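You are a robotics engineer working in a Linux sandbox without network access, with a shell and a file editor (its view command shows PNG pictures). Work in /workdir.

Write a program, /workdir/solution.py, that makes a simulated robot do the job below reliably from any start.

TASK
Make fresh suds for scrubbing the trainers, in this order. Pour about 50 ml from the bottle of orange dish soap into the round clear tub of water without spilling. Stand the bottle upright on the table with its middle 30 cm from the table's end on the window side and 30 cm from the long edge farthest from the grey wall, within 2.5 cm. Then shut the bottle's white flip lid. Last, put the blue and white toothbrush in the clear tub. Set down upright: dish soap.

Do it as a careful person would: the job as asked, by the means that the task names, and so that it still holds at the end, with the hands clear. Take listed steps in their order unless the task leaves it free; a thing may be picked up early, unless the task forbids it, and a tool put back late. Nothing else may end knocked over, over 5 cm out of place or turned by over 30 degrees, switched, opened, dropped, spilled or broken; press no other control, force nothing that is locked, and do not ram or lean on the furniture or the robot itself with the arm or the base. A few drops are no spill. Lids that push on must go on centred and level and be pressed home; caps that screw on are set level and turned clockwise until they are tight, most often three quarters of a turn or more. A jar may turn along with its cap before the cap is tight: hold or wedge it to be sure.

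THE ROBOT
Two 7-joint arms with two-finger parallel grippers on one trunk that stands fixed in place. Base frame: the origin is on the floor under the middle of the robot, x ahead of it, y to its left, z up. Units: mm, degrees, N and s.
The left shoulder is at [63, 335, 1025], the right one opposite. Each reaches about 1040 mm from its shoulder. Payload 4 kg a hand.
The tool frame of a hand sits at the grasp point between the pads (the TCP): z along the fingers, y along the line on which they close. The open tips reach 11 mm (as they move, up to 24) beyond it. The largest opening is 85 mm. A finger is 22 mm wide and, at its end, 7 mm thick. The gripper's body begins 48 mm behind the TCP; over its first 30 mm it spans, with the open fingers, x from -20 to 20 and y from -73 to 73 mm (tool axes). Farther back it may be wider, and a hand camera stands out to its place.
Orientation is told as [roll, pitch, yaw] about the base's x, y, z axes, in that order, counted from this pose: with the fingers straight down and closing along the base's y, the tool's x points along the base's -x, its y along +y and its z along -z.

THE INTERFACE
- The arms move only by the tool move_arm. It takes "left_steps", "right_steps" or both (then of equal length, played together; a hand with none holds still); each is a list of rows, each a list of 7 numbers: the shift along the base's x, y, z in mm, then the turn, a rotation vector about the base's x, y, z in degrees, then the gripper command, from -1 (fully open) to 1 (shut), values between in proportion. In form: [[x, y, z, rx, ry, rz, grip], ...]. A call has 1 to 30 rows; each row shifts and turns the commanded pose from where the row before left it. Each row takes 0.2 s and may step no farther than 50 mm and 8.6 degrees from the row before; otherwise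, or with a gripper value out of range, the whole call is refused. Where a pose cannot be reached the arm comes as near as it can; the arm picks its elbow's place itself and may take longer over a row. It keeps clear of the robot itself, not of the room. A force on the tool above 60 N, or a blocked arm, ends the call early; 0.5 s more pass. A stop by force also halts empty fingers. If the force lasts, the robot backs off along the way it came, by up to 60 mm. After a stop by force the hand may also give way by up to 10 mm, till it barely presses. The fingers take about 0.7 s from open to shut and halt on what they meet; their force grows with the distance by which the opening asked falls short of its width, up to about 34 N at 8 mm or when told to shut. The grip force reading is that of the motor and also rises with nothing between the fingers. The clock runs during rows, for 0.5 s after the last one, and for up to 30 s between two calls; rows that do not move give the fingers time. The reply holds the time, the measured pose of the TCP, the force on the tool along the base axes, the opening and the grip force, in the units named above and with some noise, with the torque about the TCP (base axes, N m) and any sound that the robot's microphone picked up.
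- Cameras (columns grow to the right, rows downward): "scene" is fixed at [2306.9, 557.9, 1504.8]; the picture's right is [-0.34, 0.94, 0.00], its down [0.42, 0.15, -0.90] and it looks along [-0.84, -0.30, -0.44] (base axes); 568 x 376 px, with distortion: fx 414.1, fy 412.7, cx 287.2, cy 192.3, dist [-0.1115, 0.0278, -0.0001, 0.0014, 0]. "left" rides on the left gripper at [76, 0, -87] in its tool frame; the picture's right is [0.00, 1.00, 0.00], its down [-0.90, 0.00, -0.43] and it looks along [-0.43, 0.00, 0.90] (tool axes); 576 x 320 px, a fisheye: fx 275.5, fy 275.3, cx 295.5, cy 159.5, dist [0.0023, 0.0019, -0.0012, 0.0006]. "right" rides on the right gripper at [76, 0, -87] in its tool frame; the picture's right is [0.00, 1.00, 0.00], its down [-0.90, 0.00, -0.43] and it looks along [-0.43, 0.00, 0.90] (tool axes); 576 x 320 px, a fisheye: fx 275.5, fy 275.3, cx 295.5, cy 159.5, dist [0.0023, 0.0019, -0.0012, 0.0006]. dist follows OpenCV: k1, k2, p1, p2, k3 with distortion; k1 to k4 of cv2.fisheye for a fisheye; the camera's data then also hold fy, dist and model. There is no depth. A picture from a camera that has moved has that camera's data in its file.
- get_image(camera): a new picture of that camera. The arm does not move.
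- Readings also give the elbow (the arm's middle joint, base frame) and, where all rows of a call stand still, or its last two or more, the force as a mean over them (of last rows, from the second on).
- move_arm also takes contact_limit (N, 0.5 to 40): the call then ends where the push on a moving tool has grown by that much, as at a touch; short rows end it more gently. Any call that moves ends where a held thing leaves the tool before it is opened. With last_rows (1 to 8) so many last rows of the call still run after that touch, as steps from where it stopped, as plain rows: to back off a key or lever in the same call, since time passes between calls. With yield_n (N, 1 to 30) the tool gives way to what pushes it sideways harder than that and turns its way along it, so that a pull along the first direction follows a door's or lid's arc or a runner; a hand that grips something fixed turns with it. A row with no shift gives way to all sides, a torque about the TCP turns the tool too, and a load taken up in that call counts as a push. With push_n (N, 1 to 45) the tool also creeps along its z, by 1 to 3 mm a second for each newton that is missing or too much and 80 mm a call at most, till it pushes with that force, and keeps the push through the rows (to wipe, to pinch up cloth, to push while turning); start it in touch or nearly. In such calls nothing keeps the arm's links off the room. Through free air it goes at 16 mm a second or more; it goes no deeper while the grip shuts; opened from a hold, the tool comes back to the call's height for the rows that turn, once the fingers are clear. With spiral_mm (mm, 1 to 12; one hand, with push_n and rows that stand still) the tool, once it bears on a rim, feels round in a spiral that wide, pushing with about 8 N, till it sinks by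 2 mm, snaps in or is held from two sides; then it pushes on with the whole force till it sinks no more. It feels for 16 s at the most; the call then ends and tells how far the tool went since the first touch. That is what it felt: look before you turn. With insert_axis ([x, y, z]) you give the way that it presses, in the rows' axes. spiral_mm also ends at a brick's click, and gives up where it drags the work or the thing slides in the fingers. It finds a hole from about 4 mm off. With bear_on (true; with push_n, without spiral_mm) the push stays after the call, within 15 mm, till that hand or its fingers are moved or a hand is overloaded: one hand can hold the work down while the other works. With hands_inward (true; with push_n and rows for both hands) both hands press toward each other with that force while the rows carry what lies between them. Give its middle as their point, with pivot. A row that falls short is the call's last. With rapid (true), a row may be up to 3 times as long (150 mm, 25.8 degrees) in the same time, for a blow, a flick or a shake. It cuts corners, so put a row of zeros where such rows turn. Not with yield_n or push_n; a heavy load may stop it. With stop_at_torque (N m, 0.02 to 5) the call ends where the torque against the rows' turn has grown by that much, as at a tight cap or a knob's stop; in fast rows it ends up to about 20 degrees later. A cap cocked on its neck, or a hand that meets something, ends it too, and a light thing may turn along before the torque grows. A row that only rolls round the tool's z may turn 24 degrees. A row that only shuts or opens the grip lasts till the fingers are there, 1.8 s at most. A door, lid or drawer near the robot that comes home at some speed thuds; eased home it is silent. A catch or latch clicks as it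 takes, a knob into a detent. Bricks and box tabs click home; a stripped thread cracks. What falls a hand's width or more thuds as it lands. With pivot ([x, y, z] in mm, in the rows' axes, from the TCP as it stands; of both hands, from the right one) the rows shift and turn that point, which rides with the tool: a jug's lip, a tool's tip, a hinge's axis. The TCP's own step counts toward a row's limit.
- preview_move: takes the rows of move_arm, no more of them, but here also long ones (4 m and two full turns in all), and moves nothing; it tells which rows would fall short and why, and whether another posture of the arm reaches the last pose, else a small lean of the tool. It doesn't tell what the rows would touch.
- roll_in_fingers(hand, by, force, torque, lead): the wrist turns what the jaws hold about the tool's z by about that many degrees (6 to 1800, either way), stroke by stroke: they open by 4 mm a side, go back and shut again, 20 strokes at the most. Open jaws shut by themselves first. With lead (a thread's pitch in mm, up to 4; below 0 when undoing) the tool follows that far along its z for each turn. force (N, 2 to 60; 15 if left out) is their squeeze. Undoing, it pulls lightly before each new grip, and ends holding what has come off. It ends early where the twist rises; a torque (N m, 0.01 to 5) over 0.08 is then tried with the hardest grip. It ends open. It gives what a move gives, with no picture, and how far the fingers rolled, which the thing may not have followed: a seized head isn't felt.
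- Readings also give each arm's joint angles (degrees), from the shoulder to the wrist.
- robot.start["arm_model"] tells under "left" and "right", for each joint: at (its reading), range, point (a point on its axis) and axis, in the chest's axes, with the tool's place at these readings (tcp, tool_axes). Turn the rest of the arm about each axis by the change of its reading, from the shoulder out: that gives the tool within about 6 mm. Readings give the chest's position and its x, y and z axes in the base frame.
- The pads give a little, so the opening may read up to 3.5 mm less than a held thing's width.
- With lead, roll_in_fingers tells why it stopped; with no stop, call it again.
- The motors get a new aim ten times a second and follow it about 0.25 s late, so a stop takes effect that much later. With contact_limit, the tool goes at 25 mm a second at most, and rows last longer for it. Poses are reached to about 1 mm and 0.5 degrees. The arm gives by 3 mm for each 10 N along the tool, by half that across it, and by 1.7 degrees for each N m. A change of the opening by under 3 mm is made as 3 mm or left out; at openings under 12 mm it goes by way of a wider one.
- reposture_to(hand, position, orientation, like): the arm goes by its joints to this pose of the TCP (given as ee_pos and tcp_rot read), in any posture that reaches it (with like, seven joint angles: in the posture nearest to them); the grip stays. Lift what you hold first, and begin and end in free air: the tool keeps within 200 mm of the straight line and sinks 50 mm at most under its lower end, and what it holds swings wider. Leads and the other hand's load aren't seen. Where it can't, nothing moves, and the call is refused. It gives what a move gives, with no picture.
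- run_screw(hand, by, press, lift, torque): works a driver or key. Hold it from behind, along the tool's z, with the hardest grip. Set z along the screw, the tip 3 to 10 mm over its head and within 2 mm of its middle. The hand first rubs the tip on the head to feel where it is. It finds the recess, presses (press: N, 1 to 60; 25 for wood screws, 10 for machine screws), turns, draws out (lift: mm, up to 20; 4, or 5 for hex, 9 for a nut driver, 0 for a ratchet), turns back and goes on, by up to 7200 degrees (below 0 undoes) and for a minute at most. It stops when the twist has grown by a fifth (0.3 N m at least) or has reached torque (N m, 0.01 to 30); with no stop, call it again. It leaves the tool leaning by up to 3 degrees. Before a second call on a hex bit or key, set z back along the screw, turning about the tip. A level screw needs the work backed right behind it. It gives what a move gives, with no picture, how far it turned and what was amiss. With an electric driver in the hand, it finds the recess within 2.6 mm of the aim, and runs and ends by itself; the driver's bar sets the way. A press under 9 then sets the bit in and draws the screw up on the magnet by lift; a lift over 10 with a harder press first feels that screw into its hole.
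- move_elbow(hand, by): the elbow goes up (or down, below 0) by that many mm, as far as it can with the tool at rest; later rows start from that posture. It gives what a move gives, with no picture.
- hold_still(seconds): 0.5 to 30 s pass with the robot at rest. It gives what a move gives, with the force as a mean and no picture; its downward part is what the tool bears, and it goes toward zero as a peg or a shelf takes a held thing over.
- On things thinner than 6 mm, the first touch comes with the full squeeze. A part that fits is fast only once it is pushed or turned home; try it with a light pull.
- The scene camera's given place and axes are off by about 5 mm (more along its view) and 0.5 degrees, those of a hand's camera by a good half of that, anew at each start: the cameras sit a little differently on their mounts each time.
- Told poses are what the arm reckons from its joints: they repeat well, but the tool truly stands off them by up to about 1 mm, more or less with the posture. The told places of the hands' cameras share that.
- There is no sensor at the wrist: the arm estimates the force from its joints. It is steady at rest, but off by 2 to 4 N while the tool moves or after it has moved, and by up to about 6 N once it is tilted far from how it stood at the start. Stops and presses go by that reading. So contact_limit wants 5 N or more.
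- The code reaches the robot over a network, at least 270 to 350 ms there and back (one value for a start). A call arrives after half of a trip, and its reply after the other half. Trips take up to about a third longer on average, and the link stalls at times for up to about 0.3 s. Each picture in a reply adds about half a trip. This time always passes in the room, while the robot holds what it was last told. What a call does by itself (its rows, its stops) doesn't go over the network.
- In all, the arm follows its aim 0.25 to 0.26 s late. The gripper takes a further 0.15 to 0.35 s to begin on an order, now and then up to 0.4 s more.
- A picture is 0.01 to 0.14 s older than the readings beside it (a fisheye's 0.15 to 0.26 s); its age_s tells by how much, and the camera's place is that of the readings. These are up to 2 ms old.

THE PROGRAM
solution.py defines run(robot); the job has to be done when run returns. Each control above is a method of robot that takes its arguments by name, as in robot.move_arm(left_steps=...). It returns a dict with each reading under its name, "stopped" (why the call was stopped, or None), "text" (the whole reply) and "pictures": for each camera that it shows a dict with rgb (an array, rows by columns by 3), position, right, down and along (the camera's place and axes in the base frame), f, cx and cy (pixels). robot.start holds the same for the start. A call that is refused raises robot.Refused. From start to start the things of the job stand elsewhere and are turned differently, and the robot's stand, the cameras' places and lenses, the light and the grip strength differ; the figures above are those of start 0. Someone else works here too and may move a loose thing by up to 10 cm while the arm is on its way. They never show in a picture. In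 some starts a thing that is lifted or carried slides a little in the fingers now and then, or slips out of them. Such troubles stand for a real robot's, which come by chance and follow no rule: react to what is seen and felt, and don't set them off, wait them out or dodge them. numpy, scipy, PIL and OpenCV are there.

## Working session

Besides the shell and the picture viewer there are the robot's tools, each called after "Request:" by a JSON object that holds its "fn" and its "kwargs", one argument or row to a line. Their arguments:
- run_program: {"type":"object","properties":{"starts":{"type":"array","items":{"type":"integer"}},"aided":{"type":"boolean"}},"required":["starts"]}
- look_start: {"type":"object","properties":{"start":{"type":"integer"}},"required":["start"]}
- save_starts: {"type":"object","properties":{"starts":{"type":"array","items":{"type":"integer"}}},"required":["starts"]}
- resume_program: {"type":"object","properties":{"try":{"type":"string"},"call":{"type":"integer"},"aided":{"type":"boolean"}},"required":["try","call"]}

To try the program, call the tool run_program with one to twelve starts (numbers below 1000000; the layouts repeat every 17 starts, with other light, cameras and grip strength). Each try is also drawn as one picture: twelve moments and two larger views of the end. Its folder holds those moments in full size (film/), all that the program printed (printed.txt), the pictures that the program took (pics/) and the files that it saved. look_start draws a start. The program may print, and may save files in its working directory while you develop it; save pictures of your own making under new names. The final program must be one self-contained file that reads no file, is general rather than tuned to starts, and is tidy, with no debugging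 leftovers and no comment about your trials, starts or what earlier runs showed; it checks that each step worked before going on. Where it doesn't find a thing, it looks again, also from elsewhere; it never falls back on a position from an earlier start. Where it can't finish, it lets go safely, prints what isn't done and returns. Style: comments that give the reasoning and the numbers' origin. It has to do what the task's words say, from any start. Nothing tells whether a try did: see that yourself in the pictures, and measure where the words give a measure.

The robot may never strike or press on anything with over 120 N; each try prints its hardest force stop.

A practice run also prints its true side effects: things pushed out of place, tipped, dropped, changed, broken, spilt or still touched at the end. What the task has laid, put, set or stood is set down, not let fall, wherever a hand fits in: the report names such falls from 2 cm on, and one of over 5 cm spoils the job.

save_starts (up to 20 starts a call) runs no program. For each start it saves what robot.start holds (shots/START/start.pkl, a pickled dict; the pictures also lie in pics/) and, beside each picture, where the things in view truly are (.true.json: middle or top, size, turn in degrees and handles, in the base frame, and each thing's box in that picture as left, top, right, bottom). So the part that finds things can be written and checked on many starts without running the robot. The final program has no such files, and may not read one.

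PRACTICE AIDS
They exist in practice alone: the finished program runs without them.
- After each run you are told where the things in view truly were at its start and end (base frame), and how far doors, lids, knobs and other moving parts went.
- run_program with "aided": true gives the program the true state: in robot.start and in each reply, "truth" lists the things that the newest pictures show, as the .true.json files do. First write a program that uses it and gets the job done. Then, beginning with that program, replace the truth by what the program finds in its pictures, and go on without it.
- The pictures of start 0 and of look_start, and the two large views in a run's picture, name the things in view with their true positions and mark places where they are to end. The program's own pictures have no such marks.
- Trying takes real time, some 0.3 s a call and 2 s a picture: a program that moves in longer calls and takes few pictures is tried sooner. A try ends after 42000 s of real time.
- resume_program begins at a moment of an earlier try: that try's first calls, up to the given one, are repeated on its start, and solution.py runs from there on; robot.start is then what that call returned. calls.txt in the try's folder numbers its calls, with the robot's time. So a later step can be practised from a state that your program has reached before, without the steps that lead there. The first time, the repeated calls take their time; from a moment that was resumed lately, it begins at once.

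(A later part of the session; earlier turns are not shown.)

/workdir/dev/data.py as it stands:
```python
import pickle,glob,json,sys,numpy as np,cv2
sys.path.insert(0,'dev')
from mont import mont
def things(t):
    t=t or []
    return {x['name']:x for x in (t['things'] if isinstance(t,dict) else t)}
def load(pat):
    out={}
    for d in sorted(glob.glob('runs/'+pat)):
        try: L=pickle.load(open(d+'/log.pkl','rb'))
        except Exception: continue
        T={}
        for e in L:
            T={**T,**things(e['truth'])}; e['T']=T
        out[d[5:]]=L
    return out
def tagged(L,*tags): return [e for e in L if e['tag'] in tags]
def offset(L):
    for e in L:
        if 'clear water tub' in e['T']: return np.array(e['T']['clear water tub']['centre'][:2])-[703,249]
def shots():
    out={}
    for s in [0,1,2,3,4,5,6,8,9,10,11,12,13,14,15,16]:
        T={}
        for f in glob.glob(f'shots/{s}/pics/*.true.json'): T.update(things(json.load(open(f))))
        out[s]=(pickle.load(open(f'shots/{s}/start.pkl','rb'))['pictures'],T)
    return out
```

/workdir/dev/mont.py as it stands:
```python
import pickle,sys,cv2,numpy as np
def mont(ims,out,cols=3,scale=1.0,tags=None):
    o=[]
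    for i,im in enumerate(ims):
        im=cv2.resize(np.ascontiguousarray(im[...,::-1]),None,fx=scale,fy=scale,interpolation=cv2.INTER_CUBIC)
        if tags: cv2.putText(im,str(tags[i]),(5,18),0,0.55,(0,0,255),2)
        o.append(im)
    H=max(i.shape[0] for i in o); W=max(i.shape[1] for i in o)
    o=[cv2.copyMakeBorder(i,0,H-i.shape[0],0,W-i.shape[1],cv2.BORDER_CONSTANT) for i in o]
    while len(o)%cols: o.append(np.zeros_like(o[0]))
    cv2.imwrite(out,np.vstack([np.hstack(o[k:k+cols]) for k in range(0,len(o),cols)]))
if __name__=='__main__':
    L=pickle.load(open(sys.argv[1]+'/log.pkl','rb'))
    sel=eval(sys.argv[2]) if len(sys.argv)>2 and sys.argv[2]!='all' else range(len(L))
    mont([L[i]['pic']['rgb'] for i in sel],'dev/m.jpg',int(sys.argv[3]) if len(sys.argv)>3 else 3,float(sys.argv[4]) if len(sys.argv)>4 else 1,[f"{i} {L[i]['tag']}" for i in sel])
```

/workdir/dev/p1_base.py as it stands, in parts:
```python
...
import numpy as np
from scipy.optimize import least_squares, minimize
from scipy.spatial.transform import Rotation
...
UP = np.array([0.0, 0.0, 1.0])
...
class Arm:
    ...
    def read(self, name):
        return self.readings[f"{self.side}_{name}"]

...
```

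View /workdir/dev/m.jpg

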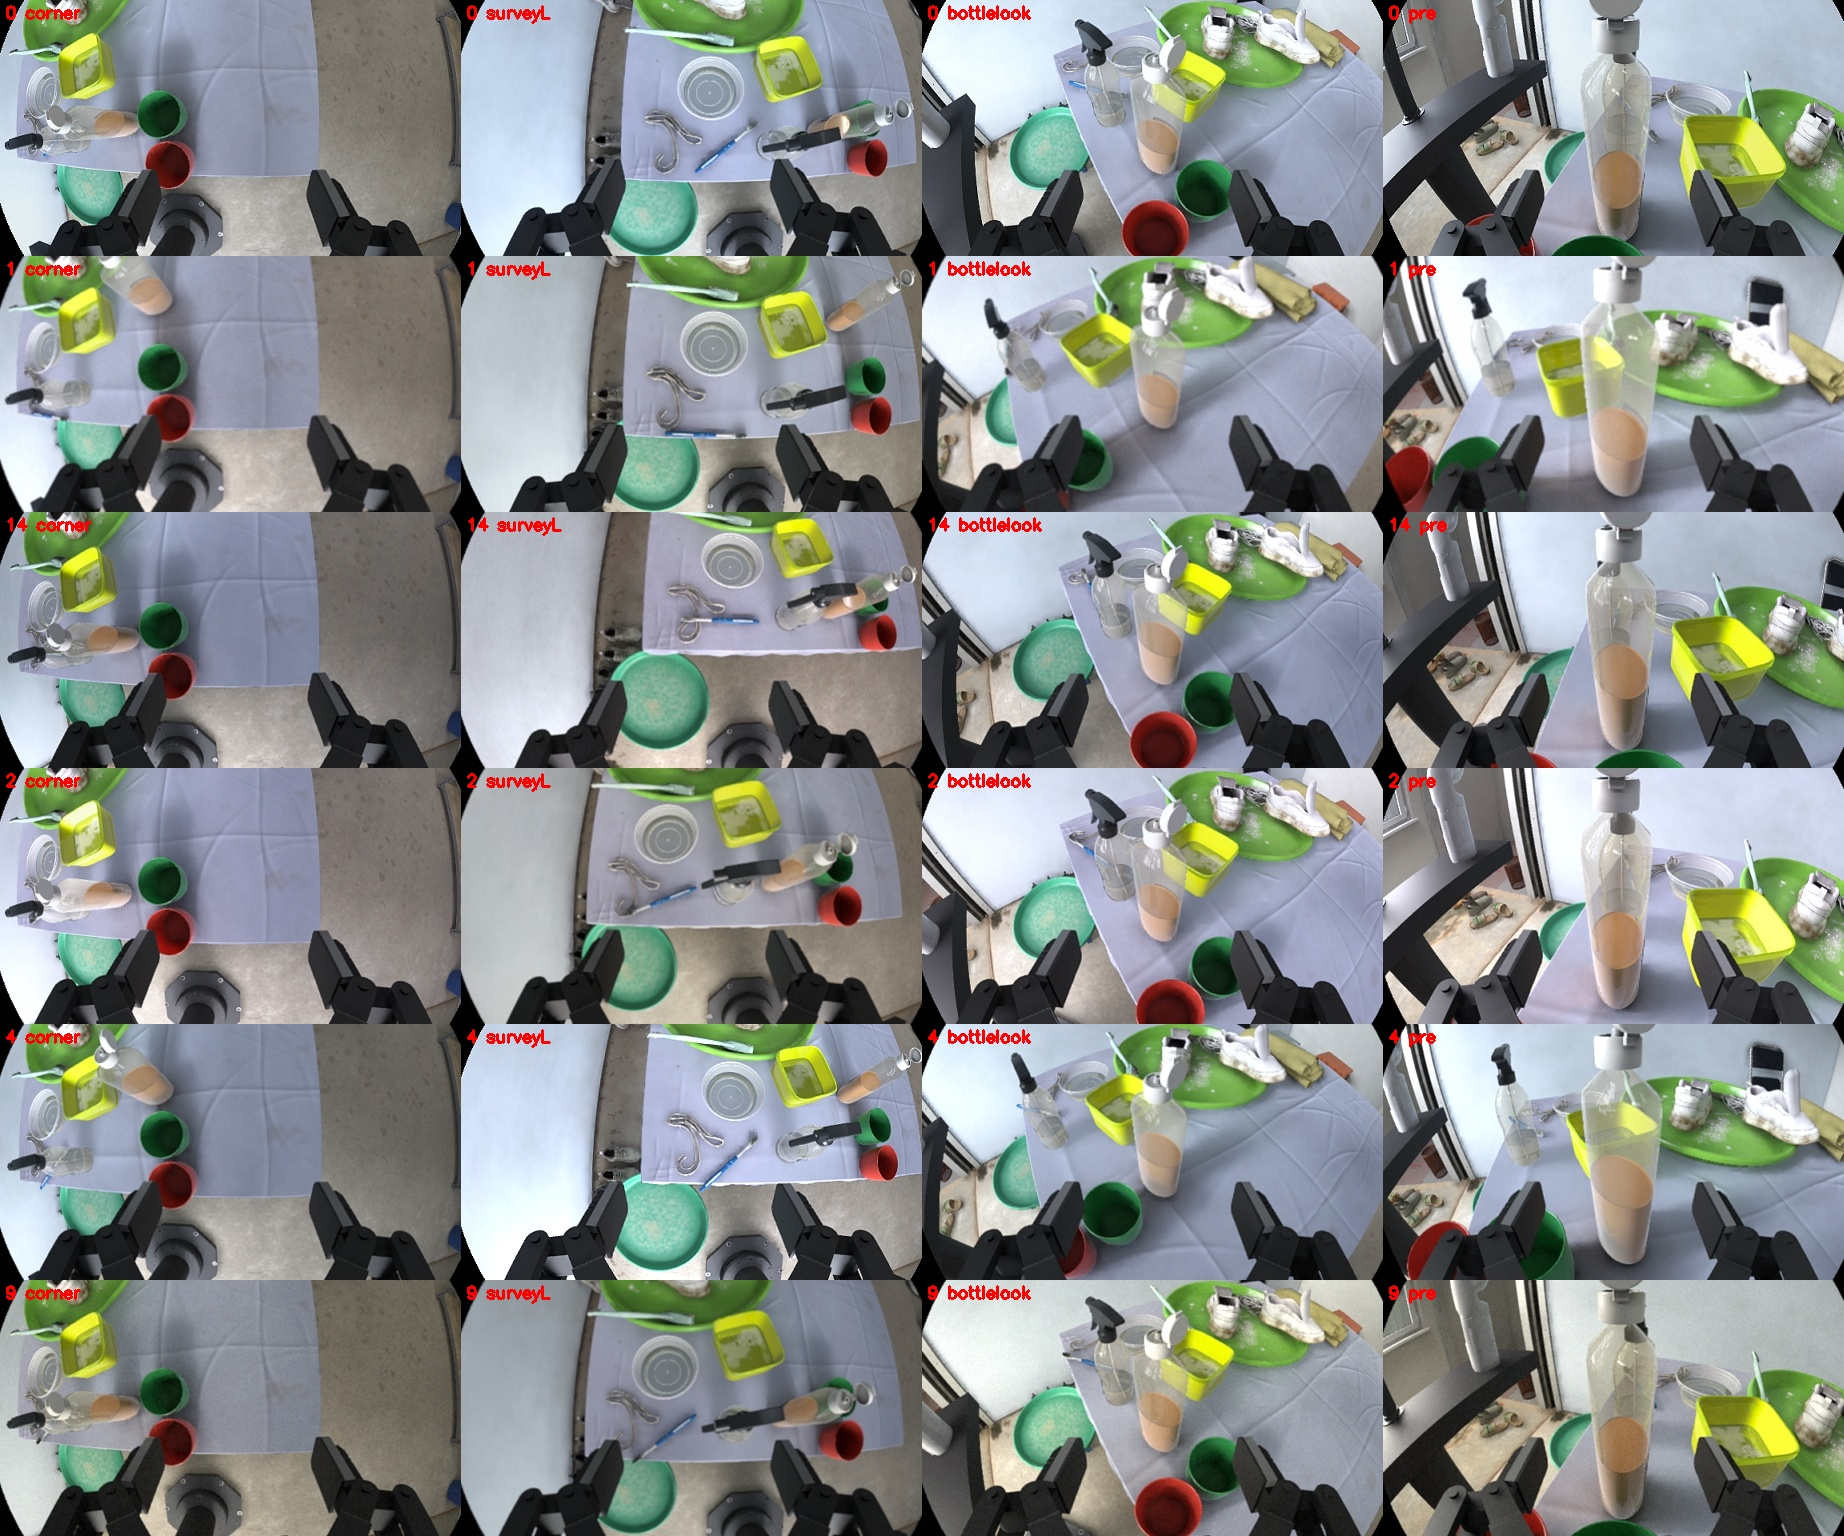

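```bash
cd /workdir; cat > dev/p2_see.py <<'E'
# ------------------------------------------------------------------ seeing

class View:
    """A picture from a hand's fisheye camera, and the way from points to its pixels."""

    def __init__(self, picture):
        self.eye = np.array(picture["position"], float)
        self.axes = np.array([picture["right"], picture["down"], picture["along"]], float)
        self.focal = np.array([picture["f"], picture["fy"]])
        self.centre = np.array([picture["cx"], picture["cy"]])
        self.bend = [*picture["dist"][::-1], 1.0]
        # Logarithms turn shade and exposure into offsets, and a hue into a difference.
        self.rgb = cv2.GaussianBlur(np.asarray(picture["rgb"], np.float32), (0, 0), 0.6)
        red, green, blue = np.log(self.rgb + 8).transpose(2, 0, 1)
        self.light = (red + green + blue) / 3
        self.warm = red - blue
        self.green = green - (red + blue) / 2

    def pixels(self, points):
        seen = (np.asarray(points) - self.eye) @ self.axes.T
        aside = np.hypot(seen[..., 0], seen[..., 1]) + 1e-9
        angle = np.arctan2(aside, seen[..., 2])
        scale = angle * np.polyval(self.bend, angle ** 2) / aside
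        return self.centre + self.focal * seen[..., :2] * scale[..., None]

    def sample(self, image, pixels):
        """An image's values at pixels; NaN outside the picture."""
        flat = np.reshape(pixels, (-1, 2))
        values = map_coordinates(image, flat.T[::-1], order=1, cval=np.nan)
        return values.reshape(np.shape(pixels)[:-1])

    def at(self, image, points):
        return self.sample(image, self.pixels(points))
E
sed -i 's/^from scipy.optimize import least_squares, minimize/from scipy.ndimage import map_coordinates\nfrom scipy.optimize import least_squares, minimize/' dev/p1_base.py
cat > dev/env.py <<'E'
import sys; sys.path.insert(0,'dev')
from data import *
exec(open('dev/p1_base.py').read()+open('dev/p2_see.py').read())
np.set_printoptions(precision=2,suppress=True,linewidth=200)
E
python3 - <<'E'
exec(open('dev/env.py').read())
D=load('01[01]*')
def st(v,P): 
    return ' '.join(f"{np.nanmedian(v.at(i,P)):.2f}" for i in(v.warm,v.green,v.light))
for k,L in D.items():
    o=np.r_[offset(L),0]; print(k)
    g=np.stack(np.meshgrid(np.arange(720,850,5.),np.arange(-400,-250,5.),[720]),-1).reshape(-1,3)+o
    gl=np.stack(np.meshgrid(np.arange(520,760,5.),np.arange(330,440,5.),[720]),-1).reshape(-1,3)+o
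    fl=np.stack(np.meshgrid(np.arange(600,850,5.),np.arange(-700,-550,5.),[720]),-1).reshape(-1,3)+o
    fn=np.stack(np.meshgrid(np.arange(440,480,5.),np.arange(-450,-250,5.),[720]),-1).reshape(-1,3)+o
    for t in('corner','surveyL','bottlelook','pre','level'):
        e=tagged(L,t)[0]; v=View(e['pic']); b=e['T']['dish soap bottle']; f=np.array([*b['centre'][:2],b['foot_top_z'][0]])
        print(f"  {t:11s} cloth",st(v,gl if t=='surveyL' else g),'| soap hi',st(v,f+UP*np.arange(60,85.)[:,None]),'| lo',st(v,f+UP*np.arange(0,20.)[:,None]),('| floor '+st(v,fl)+' | '+st(v,fn)) if t=='corner' else '')
E
```

```text
010_start3
  corner      cloth -0.13 -0.05 5.03 | soap hi 0.67 0.02 4.72 | lo 0.49 -0.04 4.48 | floor 0.17 -0.00 4.72 | 0.11 0.00 5.02
  surveyL     cloth -0.11 -0.07 5.22 | soap hi 0.49 0.02 4.94 | lo 0.37 -0.01 4.95 
  bottlelook  cloth -0.13 -0.05 5.00 | soap hi 0.40 0.00 4.93 | lo 0.45 -0.00 5.05 
  pre         cloth nan nan nan | soap hi 0.67 0.02 4.63 | lo 0.30 -0.04 4.40 
  level       cloth nan nan nan | soap hi 0.55 -0.00 4.65 | lo 0.62 0.01 4.55 
011_start0
  corner      cloth -0.17 -0.04 5.09 | soap hi 0.46 0.03 4.91 | lo 0.36 0.02 4.81 | floor 0.12 0.02 4.81 | 0.05 0.01 5.17
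  surveyL     cloth -0.21 -0.06 5.21 | soap hi 0.14 -0.00 4.24 | lo 0.08 0.01 4.23 
  bottlelook  cloth -0.15 -0.02 3.81 | soap hi 0.38 0.01 5.03 | lo 0.30 -0.02 5.18 
  pre         cloth nan nan nan | soap hi 0.64 0.07 4.77 | lo 0.35 0.09 4.30 
  level       cloth nan nan nan | soap hi 0.52 0.01 4.73 | lo 0.55 0.01 4.68 
011_start1
  corner      cloth -0.15 -0.05 5.09 | soap hi 0.36 0.00 5.08 | lo 0.31 -0.01 5.10 | floor 0.14 0.01 4.82 | 0.08 -0.00 5.22
  surveyL     cloth -0.11 -0.04 5.17 | soap hi 0.49 0.03 4.96 | lo 0.44 0.03 5.00 
  bottlelook  cloth -0.15 -0.05 5.16 | soap hi 0.36 0.00 5.08 | lo 0.33 -0.01 5.07 
  pre         cloth nan nan nan | soap hi 0.37 -0.00 5.12 | lo 0.26 -0.01 5.08 
  level       cloth nan nan nan | soap hi 0.52 0.00 4.66 | lo 0.47 -0.02 4.67 
011_start14
  corner      cloth -0.22 -0.05 5.01 | soap hi 0.53 0.01 4.77 | lo 0.35 -0.02 4.79 | floor 0.07 -0.00 4.70 | 0.06 -0.00 5.08
  surveyL     cloth -0.10 -0.07 5.17 | soap hi 0.11 -0.03 5.45 | lo 0.45 -0.01 4.91 
  bottlelook  cloth -0.09 -0.02 3.65 | soap hi 0.26 -0.01 5.08 | lo 0.26 -0.02 5.21 
  pre         cloth nan nan nan | soap hi 0.46 0.00 4.88 | lo 0.24 -0.01 4.85 
  level       cloth nan nan nan | soap hi 0.47 -0.00 4.75 | lo 0.51 0.00 4.69 
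011_start2
  corner      cloth -0.19 -0.07 5.12 | soap hi 0.32 -0.03 5.12 | lo 0.22 -0.04 5.16 | floor 0.09 -0.02 4.82 | 0.07 -0.01 5.16
  surveyL     cloth -0.07 -0.05 5.14 | soap hi 0.40 0.01 5.03 | lo 0.31 -0.01 5.04 
  bottlelook  cloth -0.08 -0.04 3.76 | soap hi 0.38 -0.01 5.05 | lo 0.34 -0.04 5.21 
  pre         cloth nan nan nan | soap hi 0.68 0.04 4.86 | lo 0.39 0.02 4.49 
  level       cloth nan nan nan | soap hi 0.53 -0.01 4.60 | lo 0.53 -0.01 4.57 
011_start4
  corner      cloth -0.20 -0.04 5.00 | soap hi 0.42 0.04 4.94 | lo 0.30 -0.00 4.96 | floor 0.09 0.01 4.70 | 0.05 0.01 5.10
  surveyL     cloth -0.18 -0.06 5.31 | soap hi 0.45 0.01 5.18 | lo 0.41 0.01 5.15 
  bottlelook  cloth -0.19 -0.04 5.05 | soap hi 0.30 0.02 5.06 | lo 0.19 0.00 5.07 
  pre         cloth nan nan nan | soap hi 0.33 0.01 5.04 | lo 0.22 -0.00 5.00 
  level       cloth nan nan nan | soap hi 0.56 0.00 4.50 | lo 0.47 -0.00 4.50 
011_start9
  corner      cloth -0.10 -0.02 5.03 | soap hi 0.64 0.04 4.76 | lo 0.45 0.02 4.76 | floor 0.18 0.03 4.69 | 0.16 0.03 5.03
  surveyL     cloth -0.12 -0.05 5.04 | soap hi 0.51 0.01 4.70 | lo 0.18 -0.01 4.25 
  bottlelook  cloth 0.02 0.01 3.62 | soap hi 0.45 0.03 4.99 | lo 0.43 0.01 5.14 
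  pre         cloth nan nan nan | soap hi 0.74 0.07 4.67 | lo 0.49 0.11 4.20 
  level       cloth nan nan nan | soap hi 0.63 0.04 4.56 | lo 0.62 0.04 4.55 <stdin>:4: RuntimeWarning: All-NaN slice encountered
```

```bash
cd /workdir; ls dev runs shots; cat dev/p1_base.py
```

```text
dev:
all_left.jpg
all_right.jpg
all_scene.jpg
big_left.png
big_right.png
big_scene.png
c1.py
c2.py
d.sh
data.py
e1.py
e2.py
e3.py
e4.py
e5.py
env.py
k1.py
lib.py
lv.py
lv2.py
m.jpg
mont.py
p1_base.py
p2_see.py
r1.py
r2.py
r3.py
s1.py
s2.py
t0.py
tab.py
tail_spy.py
v1.py

runs:
002_start1
003_start12
004_start1
005_start1
006_start12
007_start12
008_start3
009_start3
010_start3
011_start0
011_start1
011_start14
011_start2
011_start4
011_start9

shots:
0
1
10
11
12
13
14
15
16
2
3
4
5
6
8
9
"""Make fresh suds: pour the soap, stand the bottle, shut its lid, put the toothbrush in the tub.

The right hand does all that concerns the bottle. The left hand's camera watches
the pour, and the left hand moves the toothbrush. Every place comes from pictures
of this run; only the sizes of the things and of the robot are known beforehand.
Units: mm, degrees, N, s and ml, in the base frame. A heading is an angle about
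the vertical, counted from the base's x toward its y.
"""
import math
import time
import warnings
from collections import namedtuple

import cv2
import numpy as np
from scipy.ndimage import map_coordinates
from scipy.optimize import least_squares, minimize
from scipy.spatial.transform import Rotation

# --- The task's own figures
DOSE = 50.0
FROM_EDGES = 300.0
PLACE_TOLERANCE = 25.0

# --- Sizes of the furniture and the things; heights count from a thing's foot.
TABLE = 720.0
BOTTLE_LONG, BOTTLE_SHORT = 42.0, 27.0   # half axes of its oval section
SHOULDER = 200.0                         # the wall is straight up to here
SOAP_FLOOR = 7.0                         # where the soap shows above the clear foot
ML_PER_MM = math.pi * (BOTTLE_LONG - 1) * (BOTTLE_SHORT - 1) / 1000   # wall 1 mm thick
CAP_RADIUS, CAP_FOOT = 16.5, 226.0
SPOUT = 254.0
HINGE_OUT, HINGE_UP = 18.5, 248.0        # the lid's hinge lies on the oval's long axis
LID_TOP = 257.0                          # when shut
TUB_RIM, TUB_FLOOR, TUB_HEIGHT = 68.0, 50.0, 57.0   # two radii and the height
BRUSH_LENGTH, BRUSH_BLUE, BRUSH_RADIUS = 184.0, 115.0, 7.0
SPRAYER_RADIUS, SPRAYER_BODY, SPRAYER_TOP = 34.0, 160.0, 235.0
CLUTTER = 95.0                           # pots, tubs and tray near the robot are lower

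# --- The robot
SHOULDERS = {"left": np.array([60.0, 330.0, 1025.0]), "right": np.array([60.0, -330.0, 1025.0])}
WRIST = 310.0                            # from the TCP back to the wrist's middle
REACH = 712.0                            # shoulder to wrist; the straight arm spans 734
LOADED_LEVER = 1280.0                    # a tenth less than the shoulder's motor can hold up
EYE = np.array([76.0, 0.0, -87.0])       # a hand's camera, in the tool frame
EYE_SLANT = 25.5                         # it looks this far toward the fingers
OPENING = 85.0
OPEN, SHUT = -1.0, 1.0
ROW_TIME = 0.2
UP = np.array([0.0, 0.0, 1.0])
FINGERS_DOWN = np.diag([-1.0, 1.0, -1.0])   # the tool's axes at roll = pitch = yaw = 0

# The hand as balls (x, y, z, radius in the tool frame): body, wrist, linkage,
# fingers, camera, camera bracket and the box on the side opposite the camera.
HAND_BALLS = np.array(
    [(0, 0, z, 39) for z in range(-115, -250, -30)] + [(0, 0, -275, 52), (0, 0, -310, 55)]
    + [(0, y, -70, 27) for y in (-45, 0, 45)] + [(0, y, -30, 20) for y in (-42, 42)]
    + [(0, y, 0, 15) for y in (-32, 32)] + [(81, 0, -101, 21)]
    + [(56, y, -158, 19) for y in (-32, 0, 32)] + [(-45, 0, -102, 24)], float)

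Pose = namedtuple("Pose", "at axes")     # the TCP, and the tool's x, y, z as columns


class Trouble(Exception):
    """A step did not go as it should; the text says what was seen or felt."""


# ------------------------------------------------------------------ geometry

def sin(angle):
    return np.sin(np.radians(angle))


def cos(angle):
    return np.cos(np.radians(angle))


def wrap(angle, period=360.0):
    return (angle + period / 2) % period - period / 2


def unit(vector):
    return np.asarray(vector, float) / np.linalg.norm(vector)


def toward(heading):
    return np.array([cos(heading), sin(heading), 0.0])


def heading_of(vector):
    return math.degrees(math.atan2(vector[1], vector[0]))


def above(place, height=0.0):
    """The point that high over the table at a place."""
    return np.array([place[0], place[1], TABLE + height])


def apart(one, other):
    return math.hypot(one[0] - other[0], one[1] - other[1])


def rotation(axis, angle):
    return Rotation.from_rotvec(unit(axis) * angle, degrees=True).as_matrix()


def turn_between(first, second):
    return Rotation.from_matrix(second @ first.T).as_rotvec(degrees=True)


def tool_axes(x, z):
    return np.column_stack([x, np.cross(z, x), z])


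def pointing(heading, dip):
    """Fingers along a heading and that far below level, the camera on top."""
    ahead = toward(heading)
    return tool_axes(ahead * sin(dip) + UP * cos(dip), ahead * cos(dip) - UP * sin(dip))


def looking(eye, target, top=UP):
    """The pose that puts the hand's camera at eye, with top at the picture's top."""
    along = unit(np.subtract(target, eye))
    top = unit(top - along * (along @ top))
    axes = tool_axes(top * cos(EYE_SLANT) - along * sin(EYE_SLANT),
                     along * cos(EYE_SLANT) + top * sin(EYE_SLANT))
    return Pose(np.asarray(eye, float) - axes @ EYE, axes)


def shifted(pose, by):
    return Pose(pose.at + by, pose.axes)


def backed(pose, distance):
    return shifted(pose, -distance * pose.axes[:, 2])


def between(first, second, share):
    turn = Rotation.from_rotvec(share * turn_between(first.axes, second.axes), degrees=True)
    return Pose(first.at + share * (second.at - first.at), turn.as_matrix() @ first.axes)


def in_reach(side, pose, loaded=False):
    """Whether the arm gets to a pose and, loaded with the bottle, can hold it.

    The shoulder bears the arm's own weight, centred near the wrist, and that of
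    hand and bottle, which is about three quarters of it.
    """
    shoulder, wrist = SHOULDERS[side], backed(pose, WRIST).at
    lever = apart(wrist, shoulder) + 0.75 * apart(pose.at, shoulder)
    return np.linalg.norm(wrist - shoulder) <= REACH and (not loaded or lever <= LOADED_LEVER)


def hand_balls(side, pose):
    """The hand and the near half of the forearm, which leads toward the shoulder."""
    wrist = backed(pose, WRIST).at
    back = unit(SHOULDERS[side] - wrist)
    forearm = [[*(wrist + back * step), 50 + step / 5] for step in (60, 120, 180)]
    return np.vstack([np.c_[pose.at + HAND_BALLS[:, :3] @ pose.axes.T, HAND_BALLS[:, 3]], forearm])


def clearance(balls, posts):
    """The least gap between balls and upright posts (x, y, radius, height)."""
    if not len(posts):
        return math.inf
    posts = np.asarray(posts)
    beside = np.linalg.norm(balls[:, None, :2] - posts[:, :2], axis=2) - posts[:, 2]
    over = balls[:, 2:3] - TABLE - posts[:, 3]
    gaps = np.where((beside > 0) & (over > 0), np.hypot(beside, over), np.maximum(beside, over))
    return float((gaps - balls[:, 3:]).min())


# ------------------------------------------------------------------ the arms

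class Arm:
    """One arm, told in poses instead of rows. Both arms share the newest readings."""

    def __init__(self, robot, side, readings):
        self.robot, self.side, self.readings = robot, side, readings
        self.jaws = OPEN if self.read("width") > OPENING - 5 else SHUT

    def read(self, name):
        return self.readings[f"{self.side}_{name}"]

    @property
    def pose(self):
        turned = Rotation.from_euler("xyz", self.read("tcp_rot"), degrees=True).as_matrix()
        return Pose(np.array(self.read("ee_pos")), turned @ FINGERS_DOWN)

    def call(self, control, **arguments):
        try:
            reply = getattr(self.robot, control)(**arguments)
        except self.robot.Refused as refusal:
            raise Trouble(f"the {self.side} arm refused {control}: {refusal}") from None
        self.readings.update(reply)
        return reply

    def play(self, rows, **options):
        """Play rows, 30 to a call. Returns why they were stopped, or None."""
        rows = [[*map(float, row), self.jaws] for row in rows]
        for first in range(0, len(rows), 30):
            steps = {f"{self.side}_steps": rows[first:first + 30]}
            stopped = self.call("move_arm", **steps, **options)["stopped"]
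            if stopped:
                return stopped
        return None

    def rows_through(self, poses, speed, spin):
        """Straight legs that begin and end gently, so that soap doesn't slosh."""
        rows, last = [], self.pose
        for pose in poses:
            leg = np.r_[pose.at - last.at, turn_between(last.axes, pose.axes)]
            seconds = max(np.linalg.norm(leg[:3]) / speed, np.linalg.norm(leg[3:]) / spin)
            count = math.ceil(seconds / ROW_TIME) + (2 if seconds > 3 * ROW_TIME else 0)
            shares = np.array([min(k + 1, count - k, 3) for k in range(max(count, 1))], float)
            shares = np.maximum(shares, 1) if count > 5 else np.ones(len(shares))
            rows += [leg * share for share in shares / shares.sum()]
            last = pose
        return rows

    def move(self, *poses, speed=200.0, spin=38.0):
        """Go through poses in free air, and check that the hand got there."""
        stopped = self.play(self.rows_through(poses, speed, spin))
        miss = np.linalg.norm(self.pose.at - poses[-1].at)
        askew = np.linalg.norm(turn_between(self.pose.axes, poses[-1].axes))
        if stopped or miss > 6 or askew > 3:
            raise Trouble(f"the {self.side} hand ended {miss:.0f} mm and {askew:.0f} degrees "
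                          f"off its aim ({stopped or 'not stopped'})")

    def feel(self, shift, force, step=3.0):
        """Creep along a shift until it takes that force. Returns whether it did."""
        count = math.ceil(np.linalg.norm(shift) / step)
        return bool(self.play([np.r_[shift / count, 0, 0, 0]] * count, contact_limit=force))

    def grip(self, jaws):
        """Work the fingers and return their opening."""
        self.jaws = jaws
        self.play([np.zeros(6)])
        return self.read("width")

    def camera_forward(self):
        """Roll the hanging hand until its last joint is at mid-range.

        That puts the camera on the side away from the shoulder and leaves the
        joint half a turn of play either way.
        """
        model = self.robot.start["arm_model"][self.side]
        sense = np.sign(np.dot(model["axis"][6], model["tool_axes"][2]))
        roll = -sense * self.read("joint angles")[6]
        count = math.ceil(abs(roll) / 20) or 1   # pure rolls may turn 24 degrees a row
        self.play([np.r_[0, 0, 0, self.pose.axes[:, 2] * roll / count]] * count)

    def reposture(self, pose, like):
        with warnings.catch_warnings():          # any of the equal Euler triples will do
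            warnings.simplefilter("ignore")
            angles = Rotation.from_matrix(pose.axes @ FINGERS_DOWN).as_euler("xyz", degrees=True)
        self.call("reposture_to", hand=self.side, position=pose.at.tolist(),
                  orientation=angles.tolist(), like=like)
        self.move(pose)

    def wait(self, seconds):
        self.call("hold_still", seconds=seconds)

    def look(self):
        return View(self.call("get_image", camera=self.side)["pictures"][self.side])
```

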